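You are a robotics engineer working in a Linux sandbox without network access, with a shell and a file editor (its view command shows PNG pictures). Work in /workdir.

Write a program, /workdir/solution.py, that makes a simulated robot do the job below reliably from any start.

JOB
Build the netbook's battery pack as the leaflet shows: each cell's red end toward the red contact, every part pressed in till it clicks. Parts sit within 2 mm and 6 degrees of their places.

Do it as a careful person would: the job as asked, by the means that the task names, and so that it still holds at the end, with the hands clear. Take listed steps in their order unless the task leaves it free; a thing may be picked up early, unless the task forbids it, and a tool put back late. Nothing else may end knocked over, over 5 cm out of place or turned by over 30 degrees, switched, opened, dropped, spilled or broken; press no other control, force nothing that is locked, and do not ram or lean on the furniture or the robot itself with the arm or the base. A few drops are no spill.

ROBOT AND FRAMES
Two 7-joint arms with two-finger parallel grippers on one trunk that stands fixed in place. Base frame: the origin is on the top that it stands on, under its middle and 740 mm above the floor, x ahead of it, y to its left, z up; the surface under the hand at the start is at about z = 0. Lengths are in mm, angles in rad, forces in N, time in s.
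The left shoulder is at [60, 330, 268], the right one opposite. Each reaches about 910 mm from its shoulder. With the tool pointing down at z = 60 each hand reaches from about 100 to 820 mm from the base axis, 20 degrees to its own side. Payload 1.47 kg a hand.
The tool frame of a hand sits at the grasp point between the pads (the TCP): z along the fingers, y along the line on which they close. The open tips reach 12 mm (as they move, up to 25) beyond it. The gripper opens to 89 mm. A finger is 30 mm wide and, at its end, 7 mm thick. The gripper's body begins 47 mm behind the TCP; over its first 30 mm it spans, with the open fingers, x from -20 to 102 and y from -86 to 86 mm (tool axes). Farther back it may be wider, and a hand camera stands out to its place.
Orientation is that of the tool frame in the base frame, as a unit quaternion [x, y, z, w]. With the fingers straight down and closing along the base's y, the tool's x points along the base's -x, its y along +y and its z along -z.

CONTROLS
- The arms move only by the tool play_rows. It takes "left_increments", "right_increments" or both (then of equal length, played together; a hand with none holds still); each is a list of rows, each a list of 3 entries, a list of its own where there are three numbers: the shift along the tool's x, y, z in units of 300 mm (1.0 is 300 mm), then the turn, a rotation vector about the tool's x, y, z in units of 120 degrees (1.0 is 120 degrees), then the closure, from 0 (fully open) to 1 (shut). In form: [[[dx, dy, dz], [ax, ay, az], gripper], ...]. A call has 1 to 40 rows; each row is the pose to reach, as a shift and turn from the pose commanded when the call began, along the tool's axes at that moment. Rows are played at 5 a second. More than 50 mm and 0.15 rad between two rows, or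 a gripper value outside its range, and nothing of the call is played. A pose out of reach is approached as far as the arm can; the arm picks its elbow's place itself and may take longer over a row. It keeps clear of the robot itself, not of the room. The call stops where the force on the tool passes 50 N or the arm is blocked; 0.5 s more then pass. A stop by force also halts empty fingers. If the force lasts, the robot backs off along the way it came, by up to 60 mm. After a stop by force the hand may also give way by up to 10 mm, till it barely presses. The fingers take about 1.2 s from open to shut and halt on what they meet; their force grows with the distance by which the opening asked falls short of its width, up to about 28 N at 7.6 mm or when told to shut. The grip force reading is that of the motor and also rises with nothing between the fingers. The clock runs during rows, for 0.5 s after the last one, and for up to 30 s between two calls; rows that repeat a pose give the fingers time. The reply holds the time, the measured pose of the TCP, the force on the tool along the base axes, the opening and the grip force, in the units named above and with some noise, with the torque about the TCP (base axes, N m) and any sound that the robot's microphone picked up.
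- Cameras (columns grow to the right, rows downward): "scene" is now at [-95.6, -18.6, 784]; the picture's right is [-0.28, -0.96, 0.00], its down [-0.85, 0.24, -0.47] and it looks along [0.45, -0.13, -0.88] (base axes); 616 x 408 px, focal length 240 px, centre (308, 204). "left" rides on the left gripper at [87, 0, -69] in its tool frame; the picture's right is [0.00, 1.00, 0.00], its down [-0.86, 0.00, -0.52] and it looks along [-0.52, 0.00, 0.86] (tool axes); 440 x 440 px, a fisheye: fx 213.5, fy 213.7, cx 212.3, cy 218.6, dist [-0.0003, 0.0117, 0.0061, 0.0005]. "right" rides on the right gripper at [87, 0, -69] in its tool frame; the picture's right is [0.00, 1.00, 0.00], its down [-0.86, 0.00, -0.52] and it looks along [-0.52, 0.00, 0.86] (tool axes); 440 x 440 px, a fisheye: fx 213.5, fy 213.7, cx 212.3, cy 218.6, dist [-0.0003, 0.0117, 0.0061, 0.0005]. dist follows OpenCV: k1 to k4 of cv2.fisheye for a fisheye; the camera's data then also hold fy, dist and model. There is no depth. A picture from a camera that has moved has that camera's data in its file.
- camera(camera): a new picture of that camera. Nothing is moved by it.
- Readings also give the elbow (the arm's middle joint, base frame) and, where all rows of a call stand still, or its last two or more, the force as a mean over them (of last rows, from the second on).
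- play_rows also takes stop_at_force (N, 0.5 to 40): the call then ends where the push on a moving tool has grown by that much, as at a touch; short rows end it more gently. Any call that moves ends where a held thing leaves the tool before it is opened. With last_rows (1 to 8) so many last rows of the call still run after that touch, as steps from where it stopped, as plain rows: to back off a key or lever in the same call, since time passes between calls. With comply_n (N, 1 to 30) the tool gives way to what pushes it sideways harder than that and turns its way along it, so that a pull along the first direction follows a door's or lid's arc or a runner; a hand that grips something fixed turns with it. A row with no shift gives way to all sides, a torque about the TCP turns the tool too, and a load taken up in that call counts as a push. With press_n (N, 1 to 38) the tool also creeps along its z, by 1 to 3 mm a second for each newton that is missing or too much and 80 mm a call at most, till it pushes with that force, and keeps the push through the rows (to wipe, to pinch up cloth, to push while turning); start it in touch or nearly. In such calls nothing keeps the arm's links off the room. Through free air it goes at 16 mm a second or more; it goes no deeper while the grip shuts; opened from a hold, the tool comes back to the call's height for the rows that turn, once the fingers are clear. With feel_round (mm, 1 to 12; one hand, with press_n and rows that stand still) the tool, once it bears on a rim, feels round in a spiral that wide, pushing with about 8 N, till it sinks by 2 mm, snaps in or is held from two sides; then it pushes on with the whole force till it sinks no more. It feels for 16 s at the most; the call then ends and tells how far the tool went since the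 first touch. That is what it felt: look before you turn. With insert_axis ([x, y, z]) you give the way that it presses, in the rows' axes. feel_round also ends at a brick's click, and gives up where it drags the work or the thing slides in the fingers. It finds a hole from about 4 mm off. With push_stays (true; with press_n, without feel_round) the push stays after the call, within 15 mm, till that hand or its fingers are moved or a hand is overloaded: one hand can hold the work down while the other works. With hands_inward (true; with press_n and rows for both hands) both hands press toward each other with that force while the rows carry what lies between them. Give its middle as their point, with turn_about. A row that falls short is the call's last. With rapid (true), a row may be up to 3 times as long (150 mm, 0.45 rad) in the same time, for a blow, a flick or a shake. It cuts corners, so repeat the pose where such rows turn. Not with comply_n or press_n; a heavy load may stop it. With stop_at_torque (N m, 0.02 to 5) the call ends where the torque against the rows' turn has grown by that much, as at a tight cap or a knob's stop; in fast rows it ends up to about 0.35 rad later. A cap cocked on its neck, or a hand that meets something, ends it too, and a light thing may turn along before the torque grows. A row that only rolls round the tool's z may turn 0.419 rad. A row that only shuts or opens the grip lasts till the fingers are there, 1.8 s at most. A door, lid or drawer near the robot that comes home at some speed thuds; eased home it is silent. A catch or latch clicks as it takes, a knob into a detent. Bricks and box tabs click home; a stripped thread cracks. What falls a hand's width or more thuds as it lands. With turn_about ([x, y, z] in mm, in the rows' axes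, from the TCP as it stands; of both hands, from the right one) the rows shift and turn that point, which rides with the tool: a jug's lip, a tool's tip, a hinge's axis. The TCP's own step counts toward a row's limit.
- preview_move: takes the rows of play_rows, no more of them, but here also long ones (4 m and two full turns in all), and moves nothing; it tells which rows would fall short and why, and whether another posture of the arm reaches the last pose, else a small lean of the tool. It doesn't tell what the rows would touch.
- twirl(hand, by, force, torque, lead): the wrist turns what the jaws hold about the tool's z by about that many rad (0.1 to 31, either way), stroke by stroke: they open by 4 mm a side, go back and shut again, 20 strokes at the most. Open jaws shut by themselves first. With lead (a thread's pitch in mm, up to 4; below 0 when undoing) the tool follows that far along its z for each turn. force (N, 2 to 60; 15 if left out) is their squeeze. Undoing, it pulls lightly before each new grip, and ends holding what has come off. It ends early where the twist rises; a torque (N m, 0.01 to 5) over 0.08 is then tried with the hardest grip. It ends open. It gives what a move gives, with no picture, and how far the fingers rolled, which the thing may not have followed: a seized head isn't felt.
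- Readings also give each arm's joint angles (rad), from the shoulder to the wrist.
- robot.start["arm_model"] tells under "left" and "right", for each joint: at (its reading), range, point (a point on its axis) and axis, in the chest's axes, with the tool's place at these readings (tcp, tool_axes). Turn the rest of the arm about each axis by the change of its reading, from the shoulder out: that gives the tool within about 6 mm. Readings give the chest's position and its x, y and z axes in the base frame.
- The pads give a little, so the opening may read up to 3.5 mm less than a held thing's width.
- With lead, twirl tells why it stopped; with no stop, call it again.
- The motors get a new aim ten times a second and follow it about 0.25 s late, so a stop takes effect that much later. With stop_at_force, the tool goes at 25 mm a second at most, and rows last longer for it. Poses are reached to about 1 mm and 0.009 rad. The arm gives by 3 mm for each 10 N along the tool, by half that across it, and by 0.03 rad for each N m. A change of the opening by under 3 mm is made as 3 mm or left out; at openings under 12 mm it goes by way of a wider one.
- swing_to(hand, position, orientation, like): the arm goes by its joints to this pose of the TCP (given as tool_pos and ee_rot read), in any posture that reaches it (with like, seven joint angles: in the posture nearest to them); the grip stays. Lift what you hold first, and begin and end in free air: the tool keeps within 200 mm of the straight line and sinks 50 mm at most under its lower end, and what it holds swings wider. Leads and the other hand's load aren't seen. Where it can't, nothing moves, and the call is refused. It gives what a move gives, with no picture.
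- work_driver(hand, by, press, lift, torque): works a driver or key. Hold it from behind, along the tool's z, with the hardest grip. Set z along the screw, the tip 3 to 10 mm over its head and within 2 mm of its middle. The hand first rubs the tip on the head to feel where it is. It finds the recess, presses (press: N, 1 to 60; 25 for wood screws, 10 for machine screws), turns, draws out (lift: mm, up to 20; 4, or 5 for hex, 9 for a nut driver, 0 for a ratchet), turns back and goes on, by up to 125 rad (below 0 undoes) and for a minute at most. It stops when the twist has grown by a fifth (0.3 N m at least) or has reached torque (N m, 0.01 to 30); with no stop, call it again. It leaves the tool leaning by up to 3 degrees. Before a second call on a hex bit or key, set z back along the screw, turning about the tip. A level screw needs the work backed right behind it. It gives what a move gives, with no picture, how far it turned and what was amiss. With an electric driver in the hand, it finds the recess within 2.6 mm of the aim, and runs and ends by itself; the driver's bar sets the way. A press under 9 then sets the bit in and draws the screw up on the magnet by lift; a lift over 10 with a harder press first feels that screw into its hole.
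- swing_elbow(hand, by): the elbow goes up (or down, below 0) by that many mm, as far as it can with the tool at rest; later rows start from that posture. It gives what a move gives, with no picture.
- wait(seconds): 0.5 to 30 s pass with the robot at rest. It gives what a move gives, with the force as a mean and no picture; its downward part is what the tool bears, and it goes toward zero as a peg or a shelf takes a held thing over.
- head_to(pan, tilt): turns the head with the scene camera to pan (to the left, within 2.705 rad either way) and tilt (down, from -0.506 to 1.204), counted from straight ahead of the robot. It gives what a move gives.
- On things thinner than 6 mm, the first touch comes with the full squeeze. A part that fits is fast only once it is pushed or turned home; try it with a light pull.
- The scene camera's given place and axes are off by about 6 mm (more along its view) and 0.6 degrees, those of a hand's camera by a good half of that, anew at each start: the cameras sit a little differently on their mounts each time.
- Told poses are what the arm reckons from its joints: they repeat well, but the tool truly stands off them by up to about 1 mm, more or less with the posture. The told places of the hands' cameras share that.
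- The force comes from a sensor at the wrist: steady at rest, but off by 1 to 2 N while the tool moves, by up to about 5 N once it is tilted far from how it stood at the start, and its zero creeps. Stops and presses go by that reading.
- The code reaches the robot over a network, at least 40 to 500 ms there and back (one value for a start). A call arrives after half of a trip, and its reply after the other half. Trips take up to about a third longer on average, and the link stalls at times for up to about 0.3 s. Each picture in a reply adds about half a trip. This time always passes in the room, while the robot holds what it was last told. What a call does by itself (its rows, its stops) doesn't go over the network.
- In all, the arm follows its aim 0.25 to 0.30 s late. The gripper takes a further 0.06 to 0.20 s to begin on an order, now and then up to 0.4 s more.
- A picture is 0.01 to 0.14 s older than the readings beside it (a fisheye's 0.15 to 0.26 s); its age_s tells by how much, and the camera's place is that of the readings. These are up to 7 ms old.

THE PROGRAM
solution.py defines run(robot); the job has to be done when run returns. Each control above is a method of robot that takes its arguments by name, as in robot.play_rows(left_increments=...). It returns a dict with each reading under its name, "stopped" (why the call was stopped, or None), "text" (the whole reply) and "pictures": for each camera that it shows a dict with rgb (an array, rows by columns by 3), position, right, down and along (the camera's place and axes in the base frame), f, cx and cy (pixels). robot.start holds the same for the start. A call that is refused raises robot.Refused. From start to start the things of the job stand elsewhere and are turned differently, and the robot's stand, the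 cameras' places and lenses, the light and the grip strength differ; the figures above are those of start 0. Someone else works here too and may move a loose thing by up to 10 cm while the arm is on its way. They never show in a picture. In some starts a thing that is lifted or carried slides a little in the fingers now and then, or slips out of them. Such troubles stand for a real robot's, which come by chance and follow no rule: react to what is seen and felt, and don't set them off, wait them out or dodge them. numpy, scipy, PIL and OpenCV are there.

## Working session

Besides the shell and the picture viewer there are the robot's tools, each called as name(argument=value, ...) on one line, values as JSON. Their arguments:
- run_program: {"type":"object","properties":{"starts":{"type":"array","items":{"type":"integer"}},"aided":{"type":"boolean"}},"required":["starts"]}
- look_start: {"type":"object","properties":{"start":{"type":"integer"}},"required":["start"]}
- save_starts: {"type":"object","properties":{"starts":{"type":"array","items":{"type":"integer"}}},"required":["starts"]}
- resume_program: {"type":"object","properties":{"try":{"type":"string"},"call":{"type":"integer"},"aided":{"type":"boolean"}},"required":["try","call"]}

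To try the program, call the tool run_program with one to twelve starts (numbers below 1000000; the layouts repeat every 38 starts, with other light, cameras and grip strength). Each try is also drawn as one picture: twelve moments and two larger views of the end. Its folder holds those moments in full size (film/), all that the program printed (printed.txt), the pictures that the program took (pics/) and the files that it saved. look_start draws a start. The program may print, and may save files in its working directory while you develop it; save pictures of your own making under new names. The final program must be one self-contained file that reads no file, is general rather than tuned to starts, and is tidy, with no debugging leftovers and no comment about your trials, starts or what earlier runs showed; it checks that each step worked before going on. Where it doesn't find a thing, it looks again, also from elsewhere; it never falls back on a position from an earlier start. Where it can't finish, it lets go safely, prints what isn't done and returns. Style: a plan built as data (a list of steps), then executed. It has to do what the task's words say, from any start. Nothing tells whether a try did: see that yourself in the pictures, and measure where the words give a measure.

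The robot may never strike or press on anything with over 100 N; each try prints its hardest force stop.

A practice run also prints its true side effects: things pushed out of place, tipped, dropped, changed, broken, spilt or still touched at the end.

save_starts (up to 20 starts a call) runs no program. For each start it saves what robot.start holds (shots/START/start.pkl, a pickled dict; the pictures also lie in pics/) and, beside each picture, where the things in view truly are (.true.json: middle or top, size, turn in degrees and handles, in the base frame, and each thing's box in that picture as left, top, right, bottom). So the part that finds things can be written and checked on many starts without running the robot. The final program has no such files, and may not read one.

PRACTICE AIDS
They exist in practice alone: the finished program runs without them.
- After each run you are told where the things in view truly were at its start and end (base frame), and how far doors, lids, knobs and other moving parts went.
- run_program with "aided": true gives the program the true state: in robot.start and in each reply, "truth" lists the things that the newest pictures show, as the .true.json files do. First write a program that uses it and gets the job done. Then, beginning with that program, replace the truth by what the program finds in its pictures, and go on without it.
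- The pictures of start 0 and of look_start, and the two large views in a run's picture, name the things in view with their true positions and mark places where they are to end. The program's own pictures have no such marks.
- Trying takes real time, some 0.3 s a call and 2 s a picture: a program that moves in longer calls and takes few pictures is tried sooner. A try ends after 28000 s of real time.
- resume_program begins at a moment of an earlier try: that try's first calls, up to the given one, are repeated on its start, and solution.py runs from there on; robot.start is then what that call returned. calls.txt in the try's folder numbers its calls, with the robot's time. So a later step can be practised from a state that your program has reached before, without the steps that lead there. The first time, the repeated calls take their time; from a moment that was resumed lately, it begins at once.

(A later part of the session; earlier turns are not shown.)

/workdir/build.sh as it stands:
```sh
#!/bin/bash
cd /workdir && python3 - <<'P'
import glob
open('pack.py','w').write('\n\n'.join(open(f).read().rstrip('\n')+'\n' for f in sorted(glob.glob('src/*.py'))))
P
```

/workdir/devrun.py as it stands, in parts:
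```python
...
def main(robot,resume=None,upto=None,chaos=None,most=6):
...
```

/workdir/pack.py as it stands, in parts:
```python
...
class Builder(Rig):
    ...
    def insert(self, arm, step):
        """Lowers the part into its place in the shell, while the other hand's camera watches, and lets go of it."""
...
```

```bash
cd /workdir; cat src/50*; cat devrun.py
```

```text
# ------------------------------------------------------------------------ moving and looking

class Rig:
    """Both arms and their cameras, moved so that they keep clear of the bench and of each other."""

    def __init__(self, robot):
        self.robot, self.bench, self.clicks = robot, Bench(), 0
        self.barred = []    # the swings that the robot has refused
        self.arms = [Arm(side, robot.start, self.call) for side in ('left', 'right')]

    def call(self, control, **arguments):
        try:
            reply = getattr(self.robot, control)(**arguments)
        except self.robot.Refused as refusal:
            raise Refusal(f'{control} was refused: {refusal}') from None
        self.clicks += sum('snap' in line for line in reply['text'].splitlines() if 'heard' in line)
        if 'left_tool_pos' in reply:
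            for arm in self.arms:
                arm.read(reply)
        for arm in self.arms:
            if arm.load and (arm.width < 2 or f'{arm.side} hand): the held thing left' in (reply['stopped'] or '')):
                lost, arm.load = arm.load, None
                lost.pose = pose(place(arm.pose @ arm.held) * (1, 1, 0) + 20 * Z)
                self.bench.things.append(lost)
                raise Setback(f'the {lost.kind.name} slipped out of the {arm.side} hand')
        return reply

    def other(self, arm):
        return self.arms[arm is self.arms[0]]

    def room(self, arm, joints, hand, obstacles):
        """How much room the arm has in these postures."""
        body = arm.body(joints, hand)
        return np.minimum(clearance(body[..., 1:, :, :], obstacles), clearance(body[..., 5:, :, :], body[..., :2, :, :]))

    def reachable(self, arm, targets, costs, hand, obstacles, margin):
        """Yields (cost, index, joints) for targets at which the arm has room, the cheap ones first."""
        order = np.argsort(costs, kind='stable')
        order = order[np.isfinite(costs[order])]
        for start in range(0, len(order), 200):
            some = order[start:start + 200]
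            some = some[clearance(targets[some, None] @ hand, obstacles, margin) >= margin]
            if len(some):
                joints, awkward = arm.postures(targets[some], arm.joints)
                total = awkward + costs[some, None]
                for _ in range(40):
                    i, j = np.unravel_index(total.argmin(), total.shape)
                    if np.isinf(total[i, j]):
                        break
                    if self.room(arm, joints[i, j], hand, obstacles) >= margin:
                        yield total[i, j], some[i], joints[i, j]
                        total[i] = np.inf
                    total[i, abs(joints[i] - joints[i, j]).max(-1) < 0.05] = np.inf

    def passable(self, arm, start, end, obstacles):
        """Whether one swing leads from a posture to another; it may leave and enter tight places."""
        span = abs(end - start).max()
        share = np.linspace(0, 1, 3 + int(span / 0.03))
        path = start + np.outer(share, end - start)
        line = place(arm.tcp(path))
        if (any(abs(np.r_[start, end] - swing).max() < 0.25 for swing in self.barred)
                or norm(line - line[0] - np.outer(share, line[-1] - line[0]), axis=1).max() > 170
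                or line[:, 2].min() < line[[0, -1], 2].min() - 40):
            return False
        room = self.room(arm, path, arm.hand(), obstacles)
        needed = np.minimum(room[0] + 20 * span * share, room[-1] + 20 * span * (1 - share)) - 1.5
        return (room >= np.minimum(needed, 12)).all()

    def route(self, arm, goal, obstacles):
        """Postures that lead to the goal with the fewest swings, or None."""
        ends = np.array([arm.joints, goal])
        stops = [s for lift in ((0, 0, 70), (-40, 0, 150), (0, 0, 280))
                 for s in arm.solve(pose(lift) @ arm.tcp(ends), ends)]
        stops += [*arm.solve(arm.tcp(ends) @ pose(-110 * Z), ends), *np.c_[ends[::-1, 0], ends[:, 1:]]]
        stops.append(arm.solve(arm.parking, np.array([0, 0.2, 0, 1.7, 0, 1.3, 0])))
        stops += [start + lift for start in (arm.joints, ends.mean(0), goal)
                  for lift in ((0, -0.3, 0, -0.1, 0, 0, 0), (0, -0.6, 0, -0.5, 0, 0, 0))] + arm.trail[:-7:-1]
        stops = [s for s in stops if not np.isnan(s).any() and self.room(arm, s, arm.hand(), obstacles) > 8]
        routes = [[arm.joints]]
        for route in routes:
            if self.passable(arm, route[-1], goal, obstacles):
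                return route[1:] + [goal]
            ways = [self.passable(arm, route[-1], stop, obstacles) for stop in stops]
            routes += [route + [stop] for stop, way in zip(stops, ways) if way]
            stops = [stop for stop, way in zip(stops, ways) if not way]
        return None

    def travel(self, arm, joints, target, obstacles):
        """Swings to a posture, if there is a way that the robot accepts."""
        for _ in range(4):
            route = self.route(arm, joints, obstacles)
            if not route:
                break
            with suppress(Refusal):
                for stop in route:
                    self.barred.append(np.r_[arm.joints, stop])
                    arm.swing(stop, target if stop is joints else arm.tcp(stop))
                    self.barred.pop()
                return True
        return False

    def obstacles(self, arm):
        return np.array([*self.bench.boxes(), *self.other(arm).boxes(), STRAYS])

    def go(self, arm, targets, costs, reserved=()):
        """Takes the arm to the best of the targets to which there is a way."""
        obstacles = np.array([*self.obstacles(arm), *reserved])
        options = itertools.islice(self.reachable(arm, targets, costs, arm.hand(), obstacles, 15), 15)
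        return any(self.travel(arm, joints, targets[index], obstacles) for _, index, joints in options)

    def openings(self, arm, targets, costs, back, obstacles):
        """Yields (cost, index, joints) for postures `back` mm before targets that the arm can then slide to."""
        for cost, index, joints in self.reachable(arm, targets, costs, PALM, obstacles, 4):
            joints = arm.solve(targets[index] @ pose(-back * Z), joints)
            if not np.isnan(joints).any() and self.room(arm, joints, PALM, obstacles) > 4:
                yield cost, index, joints

    def approach(self, arm, targets, costs, back):
        """Takes the arm to `back` mm before the best of the targets; gives that target's index."""
        obstacles = self.obstacles(arm)
        for _, index, joints in itertools.islice(self.openings(arm, targets, costs, back, obstacles[:-1]), 60):
            if (self.room(arm, joints, arm.hand(), obstacles[:-1]) > 2
                    and self.travel(arm, joints, targets[index] @ pose(-back * Z), obstacles)):
                return index
        raise Setback(f'the {arm.side} hand cannot get there')

    def park(self, arm):
        """Takes the arm out of the way, after the other one if that hems it in."""
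        def parked(one, turns=np.arange(-90, 91, 45)):
            return norm(place(one.pose - one.parking)) < 5 or self.go(one, one.parking @ spin(Z, turns), abs(turns) / 200)

        if not (parked(arm) or parked(self.other(arm)) and parked(arm)):
            raise Setback(f'the {arm.side} arm cannot make way')

    def shoot(self, arm):
        self.call('wait', seconds=0.5)
        picture = self.call('camera', camera=arm.side)['pictures'][arm.side]
        cover = np.concatenate([arm.pose @ gripper(arm.width)[:-1], self.other(arm).body(
            self.other(arm).joints, gripper(self.other(arm).width))])
        return Shot(picture, arm.pose, arm.mount, cover)

    def look(self, arm, points, liking, cover, distances, reserved=()):
        """Takes a picture of the points from where `liking` (a cost for each direction to the camera) is best."""
        leans = [(0, 0)] + list(itertools.product((28, 55), range(0, 360, 45)))
        turns = np.array([spin(Z, way) @ spin(Y, lean) @ spin(Z, yaw - way) @ frame(X, -Z)
                          for lean, way in leans for yaw in range(0, 360, 30)])
        rays = unit(np.array([(x, y, 1) for x in (-0.45, 0, 0.45) for y in (0, -0.3, -0.65)]))
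        turn, ray, distance = (np.array(v) for v in zip(*itertools.product(turns, rays, distances)))
        back = -((turn @ arm.mount.pose)[:, :3, :3] @ ray[..., None])[..., 0]
        eyes = points.mean(0) + back * distance[:, None]
        targets = pose(eyes - place(turn @ arm.mount.pose)) @ turn
        turning = np.arccos(np.clip((np.einsum('nij,ij->n', turn[:, :3, :3], arm.pose[:3, :3]) - 1) / 2, -1, 1))
        costs = liking(back) + 2 * (1 + turn[:, 2, 2]) + 3 * (1 - ray[:, 2]) + distance / 60 + 0.3 * turning
        sight = unit((points - eyes[:, None]) @ (turn @ arm.mount.pose)[:, :3, :3])
        costs += 12 * (crosses(points, eyes[:, None], cover) | (sight[..., 2] < 0.55) | (sight[..., 1] > 0.15)).mean(-1)
        if not self.go(arm, targets, costs, reserved):
            raise Setback(f'the {arm.side} hand finds no place to look from')
        return self.shoot(arm)

    def survey(self, arm):
        """Pictures of the arm's half of the bench, from above."""
        shots = []
        for x, y in ((70, 340), (-150, 340), (-150, 110), (70, 110)):
            patch = dots((x - 100, x, x + 100), arm.sign * y + np.array([-120, 0, 120]), [BOARD_TOP])
            with suppress(Setback):
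                shots.append(self.look(arm, carry(self.bench.board, patch), lambda way: 20 * (1 - way[:, 2]),
                                       self.bench.furniture(), (240, 290)))
        return shots

    def circle(self, arm):
        """Pictures of the shell, with the hand turned about its own axis from one to the next."""
        if not self.go(arm, self.bench.shell @ frame(X, -Z, (0, 0, 130))[None], np.zeros(1)):
            raise Setback(f'the {arm.side} hand does not reach the shell')
        shots, start, joints = [], arm.pose, arm.joints
        for wrist in (-2.1, 0, 2.1):
            turned = np.r_[joints[:6], wrist]
            if self.travel(arm, turned, start @ inv(arm.tcp(joints)) @ arm.tcp(turned), self.obstacles(arm)):
                shots.append(self.shoot(arm))
        return shots
"dev harness: logs to log.txt, saves overlays and state for resuming"
import sys,os,time,traceback,pickle,glob; sys.path.insert(0,'/workdir')
import pack
from pack import *
from vd import overlay
NAMES={LID:'battery lid',CELL:'lithium cell',CONNECTOR:'blade connector',LINK:'link contact',RED:'red contact',BLACK:'black contact',CIRCUIT:'protection board'}
KINDS={k.name:k for k in NAMES}
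class G: n=0; t=0; truth={}; b=None; ov=0; f=None; step=''; chaos=None; drops=0; most=0
def L(*a):
    if G.f is None: G.f=open('log.txt','a')
    print(f'#{G.n} {G.t:.0f}s',*a,file=G.f,flush=True)
def r(v,d=1): return np.round(np.asarray(v,float),d).tolist()
class Rec:
    def __init__(s,robot): s._r=robot; s.start=robot.start; s.Refused=robot.Refused
    def __getattr__(s,n):
        f=getattr(s._r,n)
        def g(**k):
            try: rep=f(**k)
            except s.Refused as e: L('REFUSED',n,e,r(k.get('position',0)),r(k.get('like',0),2)); raise
            G.n+=1; G.t=rep.get('time_s',G.t)
            if n=='camera' and rep.get('truth'): G.truth=rep['truth']
            ex=[l for l in rep['text'].split('\n') if 'heard' in l]
            if n=='play_rows':
                h='left' if 'left_increments' in k else 'right'; rows=k[h+'_increments']
                L(f"   rows {h[0]} n{len(rows)} d{r(np.array(rows[-1][0])*300)} a{r(np.array(rows[-1][1])*120)} feel {k.get('stop_at_force') or k.get('feel_round') and 'ROUND'} -> {r(rep[h+'_tool_pos'])} F{r(rep[h+'_ft_force'])} w{rep[h+'_width']}",(rep['stopped'] or '')[:60],*ex)
            elif n=='swing_to':
                h=k['hand']; L(f"   swing {h[0]} {r(k['position'],0)} q{r(k['like'])} dq{abs(np.array(rep[h+'_joint angles'])-k['like']).max():.2f} w{rep[h+'_width']}",rep['stopped'] or '',*ex)
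            elif ex or rep['stopped']: L('  ',n,rep['stopped'],*ex)
            if n=='swing_to' and G.chaos and G.b and not rep['stopped']:
                arm=G.b.arms[k['hand']=='right']
                if arm.load and G.drops<G.most and G.rng.random()<G.chaos.get(arm.load.kind.name,G.chaos['*']) and rep[arm.side+'_tool_pos'][2]<200:
                    G.drops+=1; d=G.rng.normal(size=3)*(6,10,0); arm.read(rep); d=(d@arm.pose[:3,:3]/300).tolist(); L('CHAOS drop',arm.load.kind.name)
                    play=s.__getattr__('play_rows'); key=arm.side+'_increments'
                    play(**{key:[[d,[0,0,0],1.]]}); play(**{key:[[[0,0,0],[0,0,0],max(0,1-(arm.width+14)/89)]]*3}); rep=play(**{key:[[[0,0,0],[0,0,0],1.]]})
            return rep
        return g
def true_of(kind,at):
    T=G.truth; T=T['things'] if isinstance(T,dict) and 'things' in T else T
    c=[t for t in T if t['name']==NAMES[kind]]
    if not c: return ''
    t=min(c,key=lambda t:norm(np.array(t['centre'])-place(at)))
    return f"err{r(place(at)-t['centre'])} true yaw{t['yaw']} tilt{t['tilt']}"
def desc(T): return f"{r(place(T))} x{r(T[:3,0],2)} z{r(T[:3,2],2)}"
_adjust=pack.adjust
def adjust(bodies,shots,cover,reaches=(5,3,1.5,1,1),lenses=()):
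    _adjust(bodies,shots,cover,reaches,lenses)
    who=sys._getframe(1).f_code.co_name
    if who not in('find','calibrate','find_leaflet') and reaches[-1]<=1:
        b=bodies[0]; kind=[k for k in NAMES if k.shape is b.shape]
        L(f"  {who} sup",[r(support(b,[s],cover),2) for s in shots],'moved',r(offset(np.eye(4),inv(b.prior)@b.pose)*[1,1,1,57,57,57]),true_of(kind[0],b.pose) if kind else '',
          *[f"body{r(offset(x.prior,x.pose)*[1,1,1,57,57,57])}" for x in bodies[1:]],*[f"lens{r(offset(np.eye(4),x.pose)*[1,1,1,57,57,57])}" for x in lenses])
        show(who,shots,bodies,cover)
def show(who,shots,bodies,cover):
    b=bodies[0]; size=max(norm(p,axis=1).max() for ps in b.shape.values() for p in ps); ims=[]
    for s in shots:
        d=norm(place(s.camera-b.pose)); ims.append(overlay(s,bodies,cover,centre=place(b.pose),r=float(min(215*(size+25)/d,220)),size=400))
    cv2.imwrite(f'ov{G.n:04d}_{who}.jpg',np.hstack(ims)[...,::-1])
pack.adjust=adjust
_orient=pack.orient
def orient(kind,at,shots,cover):
    o=_orient(kind,at,shots,cover)
    if kind.mark and sys._getframe(1).f_code.co_name!='find': L('  orient','kept' if o[0] is at else 'FLIPPED',r(o[1],2))
    return o
pack.orient=orient
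_find=pack.find
def find(kind,shots,bench,region,known,count=1,starts=()):
    t0=time.process_time(); f=_find(kind,shots,bench,region,known,count,starts)
    for sc,t in f: L(f'  find {kind.name} {sc:.2f}',desc(t.pose),true_of(kind,t.pose),f'{time.process_time()-t0:.0f}s')
    if len(shots)<4 and f: show('find',shots,[Guess(f[0][1].pose,(),kind.shape,kind.blind)],bench.clutter([t for t in bench.things if t not in known]))
    if not f: L('  find',kind.name,'none')
    return f
pack.find=find
_sag=pack.sag
def sag(at,shot):
    v=_sag(at,shot); L(f'  sag {v:.2f} bottom dir {np.degrees(np.arctan2(*(-np.sign(v)*at[1::-1,2]))):.0f} eye',r(carry(inv(at),place(shot.camera)),0)); return v
pack.sag=sag
def wrap(name):
    f=getattr(Builder,name)
    def g(self,*a,**k):
        extra=''
        if name=='close_on': extra=f'w{a[2].width} gap{a[2].gap} cost{a[2].cost:.1f} tool {desc(a[2].tool)}'
        L(name,*[x.side for x in a if isinstance(x,Arm)],extra); t0=time.process_time()
        try: return f(self,*a,**k)
        except Setback as e: L('SETBACK',name,e); raise
    setattr(Builder,name,g)
for n,f in list(vars(Builder).items()):
    if callable(f) and n not in('placings','gauge','handier','can_seat','can_pass','sits','choose') and not n.startswith('_'): wrap(n)
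_carry=pack.advance
def advance(builder,steps,failures):
    G.b=builder; L('=====',steps[0].name,f'cpu {time.process_time():.0f}')
    st=dict(n=G.n,step=len(PLAN)-len(steps),board=builder.bench.board,shell=builder.bench.shell,leaflet=builder.bench.leaflet,things=[(t.kind.name,t.pose,t.seated) for t in builder.bench.things],
            mounts=[(a.mount.pose,a.mount.prior) for a in builder.arms],start=G.start,arms=[(a.pose,a.joints,a.width) for a in builder.arms],hold=[(a.load and a.load.kind.name,a.held,None,a.asked) for a in builder.arms])
    pickle.dump(st,open(f'state{G.n}.pkl','wb'))
    return _carry(builder,steps,failures)
pack.advance=advance
def main(robot,resume=None,upto=None,chaos=None,most=6):
    G.chaos,G.most,G.rng=chaos,most,np.random.default_rng(int(robot.start['pictures']['scene']['rgb'].sum()))
    rec=Rec(robot); G.start=robot.start
    if upto: del PLAN[upto:]
    if resume:
        st=pickle.load(open(resume,'rb')); G.n=st['n']; G.start=rec.start=st['start']; now=robot.start; del PLAN[:st['step']]
        def find_bench(self):
            B=self.bench; B.board,B.shell,B.leaflet=st['board'],st['shell'],st['leaflet']; B.things=[Thing(KINDS[n],p,s) for n,p,s in st['things']]
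            for a,(m,p),(l,h,g,k) in zip(self.arms,st['mounts'],st['hold']):
                a.mount.pose,a.mount.prior=m,p; a.read(now); a.load=l and Thing(KINDS[l],np.eye(4)); a.held,a.grasped,a.asked=h,g,k
        Builder.find_bench=find_bench
    G.start={k:v for k,v in G.start.items()}
    try: pack.run(rec)
    except Exception: traceback.print_exc(); L(traceback.format_exc())
    L('end',f'cpu {time.process_time():.0f}')
```

```bash
cd /workdir; cat src/30*
```

```text
# ------------------------------------------------------------------------------------ seeing

MAT = np.array([60., 95., 72.])
COLOURS = {     # how like each colour a pixel is, from its warmth, its greenness and its lightness
    'green': lambda warm, green, light: ramp(green, 0.03, 0.1) * ramp(warm, 0.15, 0.05),
    'grey': lambda warm, green, light: ramp(np.hypot(green, warm / 2), 0.11, 0.05) * ramp(light, 50, 130),
    'white': lambda warm, green, light: ramp(np.hypot(green, warm / 3), 0.12, 0.07) * ramp(light, 60, 200),
    'black': lambda warm, green, light: ramp(green, 0.11, 0.05) * ramp(light, 110, 45),
    'red': lambda warm, green, light: ramp(warm, 0.12, 0.3) * ramp(green, -0.04, -0.12),
    'yellow': lambda warm, green, light: ramp(warm, 0.14, 0.3) * ramp(green, 0, 0.05),
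    'blue': lambda warm, green, light: ramp(warm, -0.14, -0.3) * ramp(green, -0.14, -0.09),
    'cell': lambda warm, green, light: ramp(green, 0, -0.11),
    'lacquer': lambda warm, green, light: ramp(green, 0.15, 0.2) * ramp(warm, 0.08, 0.03),
    'circuit': lambda warm, green, light: cv2.morphologyEx(
        ramp(green - 0.7 * warm, 0.155, 0.125) * ramp(green, 0.04, 0.075) * ramp(warm, 0.1, 0.05),
        cv2.MORPH_OPEN, np.ones((3, 3))),
}


@dataclass(eq=False)
class Guess:
    """A pose known only roughly, to within `slack` (mm along, then degrees about its own axes).

    If it is the pose of something that can be seen, `shape` and `blind` are those of its kind."""
    pose: np.ndarray
    slack: tuple
    shape: dict = None
    blind: tuple = ()

    def __post_init__(self):
        self.prior = self.pose


class Shot:
    """A picture, and the place from which it was taken."""

    def __init__(self, picture, told, mount, cover):
        self.picture, self.told, self.mount, self.cover = picture, told, mount, cover
        self.wobble = Guess(np.eye(4), (0.4, 0.4, 0.4, 0.1, 0.1, 0.1))
        rgb = picture['rgb'].astype(np.float32)
        red, green, blue = rgb.transpose(2, 0, 1)
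        mat = rgb[(green > 1.25 * red) & (green > 1.1 * blue) & (green > 30)]
        self.rgb = rgb * np.float32(MAT / np.median(mat, 0) if len(mat) > 1000 else 1)
        red, green, blue = cv2.GaussianBlur(self.rgb, (0, 0), 0.6).transpose(2, 0, 1)
        total = red + green + blue + 6
        self.tones = (red - blue) / total, (green - (red + blue) / 2) / total, total / 3
        self.maps = {}

    @property
    def camera(self):
        return self.told @ self.mount.pose @ self.wobble.pose

    def likeness(self, colour):
        if colour not in self.maps:
            self.maps[colour] = COLOURS[colour](*self.tones).astype(np.float32)
        return self.maps[colour]

    def project(self, points):
        lens, local = self.picture, carry(inv(self.camera), points)
        if 'dist' in lens:
            angle = np.arctan2(norm(local[..., :2], axis=-1), local[..., 2])[..., None]
            flat = unit(local[..., :2]) * angle * np.polyval([*lens['dist'][::-1], 1], angle ** 2)
        else:
            flat = local[..., :2] / np.maximum(local[..., 2:], 1)
        return flat * (lens['f'], lens.get('fy', lens['f'])) + (lens['cx'], lens['cy'])

    def sees(self, points, cover=()):
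        pixels, size = self.project(points), np.array(self.rgb.shape[1::-1])
        seen = ((pixels > 5) & (pixels < size - 6)).all(-1)
        if 'dist' in self.picture:
            seen &= norm(pixels - size / 2, axis=-1) < 0.5 * size[0]
        seen[seen] = ~crosses(points[seen], place(self.camera), np.array([*self.cover, *cover]))
        return seen

    @staticmethod
    def sample(image, pixels):
        return cv2.remap(image, pixels.astype(np.float32), None, cv2.INTER_LINEAR, borderMode=cv2.BORDER_REPLICATE)

    def outline(self, body, colour, cover):
        """Points on the visible outline of a body's pieces of one colour, and for each the direction that leads out of it."""
        eye, points, normals, cones = place(self.camera), [np.zeros((0, 3))], [np.zeros((0, 3))], []
        blind = [body.pose @ b for b in body.blind]
        for piece in body.shape[colour]:
            vertices = np.vstack([carry(body.pose, piece), eye])
            if blind and crosses(vertices[:-1], eye, np.array(blind)).all():
                continue
            hull = ConvexHull(vertices)
            facing = (hull.simplices == len(piece)).any(1)
            cones.append(hull.equations[facing])
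            for (a, b, _), plane in zip(vertices[np.sort(hull.simplices[facing])], cones[-1]):
                count = int(min(norm(b - a) / 2, 40)) + 1
                points.append(a + np.outer((np.arange(count) + 0.5) / count, b - a))
                normals.append(np.tile(plane[:3], (count, 1)))
        points, normals = np.vstack(points), np.vstack(normals)
        beside = points + 1.5 * normals
        free = self.sees(beside, cover) & self.sees(points, [*cover, *blind])
        for cone in cones:
            free &= (beside @ cone[:, :3].T + cone[:, 3]).max(1) > 0
        return points[free], normals[free]

    def edges(self, colour, points, normals, reach):
        """How far (mm) outward of each point the colour ends, how clear that edge is, and a pixel's size there."""
        pixels = self.project(points)
        way = self.project(points + normals) - pixels
        grain = 1 / norm(way, axis=1)
        span = int(2 * (reach / np.median(grain) + 1))
        steps = np.arange(-span - 6, span + 7) / 2
        line = pixels[:, None] + unit(way)[:, None] * steps[:, None]
        like, rgb = self.sample(self.likeness(colour), line), self.sample(self.rgb, line)
        fall = cv2.filter2D(like, -1, np.array([[1, 1, 1, 1, 1, 0, 0, 0, -1, -1, -1, -1, -1]]) / 5)[:, 6:-6]
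        change = cv2.filter2D(rgb, -1, np.array([[1, 2, 2, 0, -2, -2, -1]]) / 5)[:, 6:-6]
        if colour not in ('grey', 'black'):     # a change of shade alone counts for little
            hue = unit(np.einsum('nt,ntc->nc', like, rgb))[:, None]
            change = change - 0.85 * hue * (change * hue).sum(-1, keepdims=True)
        change = norm(change, axis=-1)
        steps, rows = steps[6:-6], np.arange(len(points))
        score = np.maximum(fall, 0) * np.sqrt(change) * np.exp(-(2 * steps / span) ** 2)
        near = abs(steps - steps[score.argmax(1), None]) <= 1.5
        peak = np.maximum(change * near - 0.7 * (change * near).max(1, keepdims=True), 0) + 1e-6 * near
        return peak @ steps / peak.sum(1) * grain, np.maximum(fall[rows, score.argmax(1)], 0), grain


def adjust(bodies, shots, cover, reaches=(5, 3, 1.5, 1, 1), lenses=()):
    """Moves the bodies and the `lenses` till the outlines lie on the edges in the pictures."""
    guesses = [*bodies, *lenses]
    slots = {guess: slice(6 * i, 6 * i + 6) for i, guess in enumerate(guesses)}
    stiffness = np.concatenate([np.r_[g.slack[:3], radians(g.slack[3:])] for g in guesses]) ** -2.
    for reach in reaches:
        matrix = np.diag(stiffness)
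        pull = stiffness * np.concatenate([offset(np.eye(4), inv(g.pose) @ g.prior) for g in guesses])
        for body, colour, shot in ((b, c, s) for b in bodies for c in b.shape for s in shots):
            points, normals = shot.outline(body, colour, cover)
            if len(points) < 3:
                continue
            miss, clear, grain = shot.edges(colour, points, normals, reach)
            rates = np.zeros((len(points), len(pull)))
            for guess, at in ((body, body.pose), (shot.mount, shot.camera), (shot.wobble, shot.camera)):
                if guess in slots:
                    way = normals @ at[:3, :3] * (1 if guess is body else -1)
                    rates[:, slots[guess]] = np.hstack([way, np.cross(carry(inv(at), points), way)])
            weights = clear ** 2 / grain ** 2 / (1 + (miss / (0.4 * reach * np.maximum(1, grain))) ** 2)
            matrix += rates.T * weights @ rates
            pull += rates.T * weights @ miss
        step = np.linalg.solve(matrix, pull)
        for guess, slot in slots.items():
            guess.pose = guess.pose @ pose(*step[slot].reshape(2, 3))


def support(body, shots, cover):
    """How well the pictures bear out a body's outline, from 0 to 1."""
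    total, weight = 0., 5.
    for colour, shot in itertools.product(body.shape, shots):
        points, normals = shot.outline(body, colour, cover)
        if len(points) >= 3:
            miss, clear, grain = shot.edges(colour, points, normals, 1.5)
            total += (clear / (1 + (miss / grain) ** 2) / grain).sum()
            weight += (1 / grain).sum()
    return total / weight


def rectangles(view, size, band, turns):
    """For each pixel of a view, how well a rectangle fits there, and at which of the turns it fits best."""
    half = int(norm(size) / 2 + band) + 1
    along, across = np.mgrid[-half:half + 1, -half:half + 1]
    scores = []
    for turn in radians(turns):
        depth = np.minimum(size[0] / 2 - abs(along * np.cos(turn) + across * np.sin(turn)),
                           size[1] / 2 - abs(across * np.cos(turn) - along * np.sin(turn)))
        inside, outside = (depth > 0) & (depth < band), (depth < 0) & (depth > -band)
        scores.append(cv2.filter2D(view, -1, np.float32(inside / inside.sum() - outside / outside.sum())))
    return np.max(scores, 0), turns[np.argmax(scores, 0)]


def told_place(picture):
    return frame(picture['right'], picture['along'], picture['position'])


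def find_board(picture):
    """The work board's pose, roughly, or None."""
    shot = Shot(picture, told_place(picture), Guess(np.eye(4), ()), [])
    points = dots(np.arange(-50, 800, 5), np.arange(-800, 800, 5), [BOARD_TOP]).reshape(170, 320, 3)
    view = shot.sample(shot.likeness('green'), shot.project(points))
    scores, turns = rectangles(view, 2 * BOARD.diagonal()[:2] / 5, 5, np.arange(-20, 21, 2))
    best = np.unravel_index(scores.argmax(), scores.shape)
    return pose(points[best] * (1, 1, 0)) @ spin(Z, turns[best]) if scores[best] > 0.2 else None


def sightings(kind, shot, bench, region, cover):
    """Yields (score, place, turn) for what may be a part of this kind, within a region (x0, x1, y0, y1)."""
    length, width, height = sorted(kind.size, reverse=True)
    grain = 1.5 if width < 30 else 3
    xs, ys = (np.arange(low - length / 2, high + length / 2, grain) for low, high in np.reshape(region, (2, 2)))
    points = np.stack(np.meshgrid(xs, ys, 0., indexing='ij'), -1)[:, :, 0]
    points[..., 2] = bench.ground(points) + (height / 2 if kind is CELL else height)
    coarse = points[::3, ::3]
    steep = unit(place(shot.camera) - coarse)[..., 2] > 0.55
    steep[steep] = shot.sees(coarse[steep], cover)
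    if not steep.any():
        return []
    seen = steep.repeat(3, 0).repeat(3, 1)[:len(xs), :len(ys)]
    window = np.ix_(seen.any(1), seen.any(0))
    points, seen = points[window], seen[window]
    view = shot.sample(shot.likeness(next(iter(kind.shape))), shot.project(points)) * np.float32(seen)
    scores, turns = rectangles(view, np.array([length, width]) / grain, 7 / grain if kind is CIRCUIT else 4.5 / grain,
                               np.arange(0, 180, min(12, 600 / length)))
    peaks = (scores == cv2.dilate(scores, np.ones((9, 9)))) & (scores > 0.2)
    return zip(scores[peaks], points[peaks], turns[peaks])


def rests(kind, spot, turn, eye, bench):
    """The ways in which a part may rest that was seen at this spot: lying, leaning or standing."""
    lying = spin(Z, turn) @ (spin(X, 90) if kind.thin else np.eye(4))
    ground, height = bench.ground(spot), min(kind.size)
    ways = [(lying, ground + height / 2, (5, 0.3, 5, 0.7, 10, 0.7) if kind.thin else (5, 5, 0.3, 0.7, 0.7, 10))]
    ways += [(lying @ spin(X, roll), (ground + BOARD_TOP + height) / 2, (5, 5, 5, 20 if kind.thin else 0.1, 20, 20))
             for roll in ((0, 35, -35) if kind.thin else (0,))]
    if kind.thin:
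        ways.append((spin(Z, turn), ground + kind.size[2] / 2, (5, 5, 0.3, 0.7, 0.7, 10)))
    return [(pose(eye + (spot - eye) * (z - eye[2]) / (spot[2] - eye[2])) @ way, slack) for way, z, slack in ways]


def berths(kind, bench):
    """The poses that a part has in the holders that are made for it."""
    if kind is CELL:
        return [(bench.board @ pose((*c[:2, 3], 26)) @ spin(Z, 90), (5, 0.5, 0.3, 0.1, 1, 1)) for c in CRADLES]
    return [(bench.board @ pose((*h[:2, 3], 24.5)) @ spin(Z, turn + 90 * (h[1, 1] > h[0, 0])), (1, 1, 0.3, 3, 1, 2))
            for h in HOLDERS if abs(2 * h.diagonal()[:2].max() - kind.size[0] - 7) < 2 for turn in (0, 180)]


def orient(kind, at, shots, cover):
    """The pose of a part, turned round if its mark says so, and how sure that is (0 to 1)."""
    if not kind.mark:
        return at, 1.
    ways, shares = (at, at @ kind.mark.flip), []
    for way in ways:
        points, hidden = carry(way, kind.mark.points), [*cover, *(way @ b for b in kind.mark.screen)]
        likes = [shot.sample(shot.likeness(kind.mark.colour), shot.project(points)[None])[0][shot.sees(points, hidden)]
                 for shot in shots]
        shares.append(np.mean([like.mean() for like in likes if len(like) > 1] or np.nan))
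    lead = np.subtract(*np.nan_to_num(shares, nan=0.4))
    return ways[int(lead < 0)], abs(lead)


def sag(at, shot):
    """How far (mm) a contact's metal strip lies below the middle of its face; it is 0.25 mm nearer to the foot."""
    face, steps, middles = 2.1 * np.sign(carry(inv(at), place(shot.camera))[1]), np.arange(-2, 2.01, 0.1), []
    for half, xs, tint in ((9.3, np.arange(-18, 18.1, 0.5), (1, -0.7, 0)),      # the mat has none of this tint
                           (4.35, np.r_[-16.5:-14:0.5, -6:6:0.5, 14.5:17:0.5], (0, 0, 1))):
        lines = [carry(at, dots(xs, [face], side * (half + steps))).reshape(len(xs), -1, 3) for side in (1, -1)]
        fall = -np.gradient([shot.sample(shot.rgb, shot.project(line)).mean(0) @ tint for line in lines], axis=1)
        fall *= np.sign(fall.sum())
        peak = np.maximum(fall - 0.3 * fall.max(1, keepdims=True), 0) + 1e-9
        middles.append(np.subtract(*(peak @ steps / peak.sum(1))) / 2)
    return middles[0] - middles[1]


def find(kind, shots, bench, region, known, count=1, starts=()):
    """The parts of a kind that the pictures show in a region, apart from the `known` things: (support, thing)."""
    cover = bench.clutter([t for t in bench.things if t not in known])
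    tall = np.array([*bench.furniture()[2:], bench.shell @ block((60, 234, 80 if kind is LID else 1)),
                     *(t.box for t in known)])
    seen = sorted(((*s, shot) for shot in shots for s in sightings(kind, shot, bench, region, tall)), key=lambda s: -s[0])
    starts = [*((start, (5, 5, 5, 0.1 if kind is CELL else 10, 10, 10)) for start in starts),
              *(b for b in berths(kind, bench) if (np.reshape(region, (2, 2)) - b[0][:2, 3:]).prod(1).max() < 0)]
    tried = []
    for _, spot, turn, shot in seen:
        if len(tried) < 2 * count + 2 and all(norm(spot - other) > 8 for other in tried):
            tried.append(spot)
            starts += rests(kind, spot, turn, place(shot.camera), bench)
    found = []
    for start, slack in starts:
        guess = kind.guess(start, slack)
        views = [s for s in shots if unit(place(s.camera - start))[2] > 0.55 and s.sees(place(start)[None])[0]]
        views = sorted(views, key=lambda s: norm(place(s.camera - start)))[:4]
        near = cover[norm(place(cover - start), axis=1) < 250]
        adjust([guess], views, near, (6, 4, 3, 2, 1))
        thing, score = Thing(kind, orient(kind, guess.pose, views, near)[0]), support(guess, views, near)
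        if min(slack[:3]) > 1:      # nothing has kept it on the ground: it should rest on something
            gaps = sorted(abs(clearance(thing.box[None], under, 5)) for under in (*(bench.board @ ROOM[:2])[:, None], cover))
            score *= 0.95 - 0.04 * (gaps[0] + gaps[1])
        found.append((score, thing))
    best = []
    for score, thing in sorted(found, key=lambda f: -f[0]):
        if all(clearance(thing.box[None], other.box[None]) > -3 for other in [*known, *(b[1] for b in best)]):
            best.append((score, thing))
    return [b for b in best[:count] if b[0] > 0.2]


def calibrate(shots, board):
    """Finds the cameras' places on the hands from their pictures of the fixtures; gives the board's pose."""
    mounts = list({shot.mount: 0 for shot in shots})
    guess = Guess(board, (20, 20, 0.01, 0.01, 0.01, 2), {'green': tops([BOARD])})
    adjust([guess], shots, (), (35, 25, 15, 10, 6, 4), mounts)
    guess.shape['grey'] = tops([*NEST_MIDDLE @ TRAY, *NEST, *HOLDERS])
    adjust([guess], shots, (), (6, 4, 3, 2), mounts)
    adjust([guess], shots, (), (1.5, 1, 1), mounts + [shot.wobble for shot in shots])
    return guess.pose, support(guess, shots, ())


def find_leaflet(shots, board):
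    """The pose of the leaflet, which stands somewhere behind the work board."""
    guesses = [Guess(board @ pose((175, y, 0)), (10, 30, 0.01, 0.01, 0.01, 2), {'white': [corners(LEAF)]})
               for y in range(-90, 91, 30)]
    for guess in guesses:
        adjust([guess], shots, (), (20, 12, 8, 4, 2))
    return max(guesses, key=lambda guess: support(guess, shots, ())).pose
```

```bash
cd /workdir; ./build.sh; cat > solution.py <<'E'
import sys; sys.path.insert(0,'/workdir')
import devrun
def run(robot): devrun.main(robot)
E
python -c "import solution"
```

```text
(no output)
```

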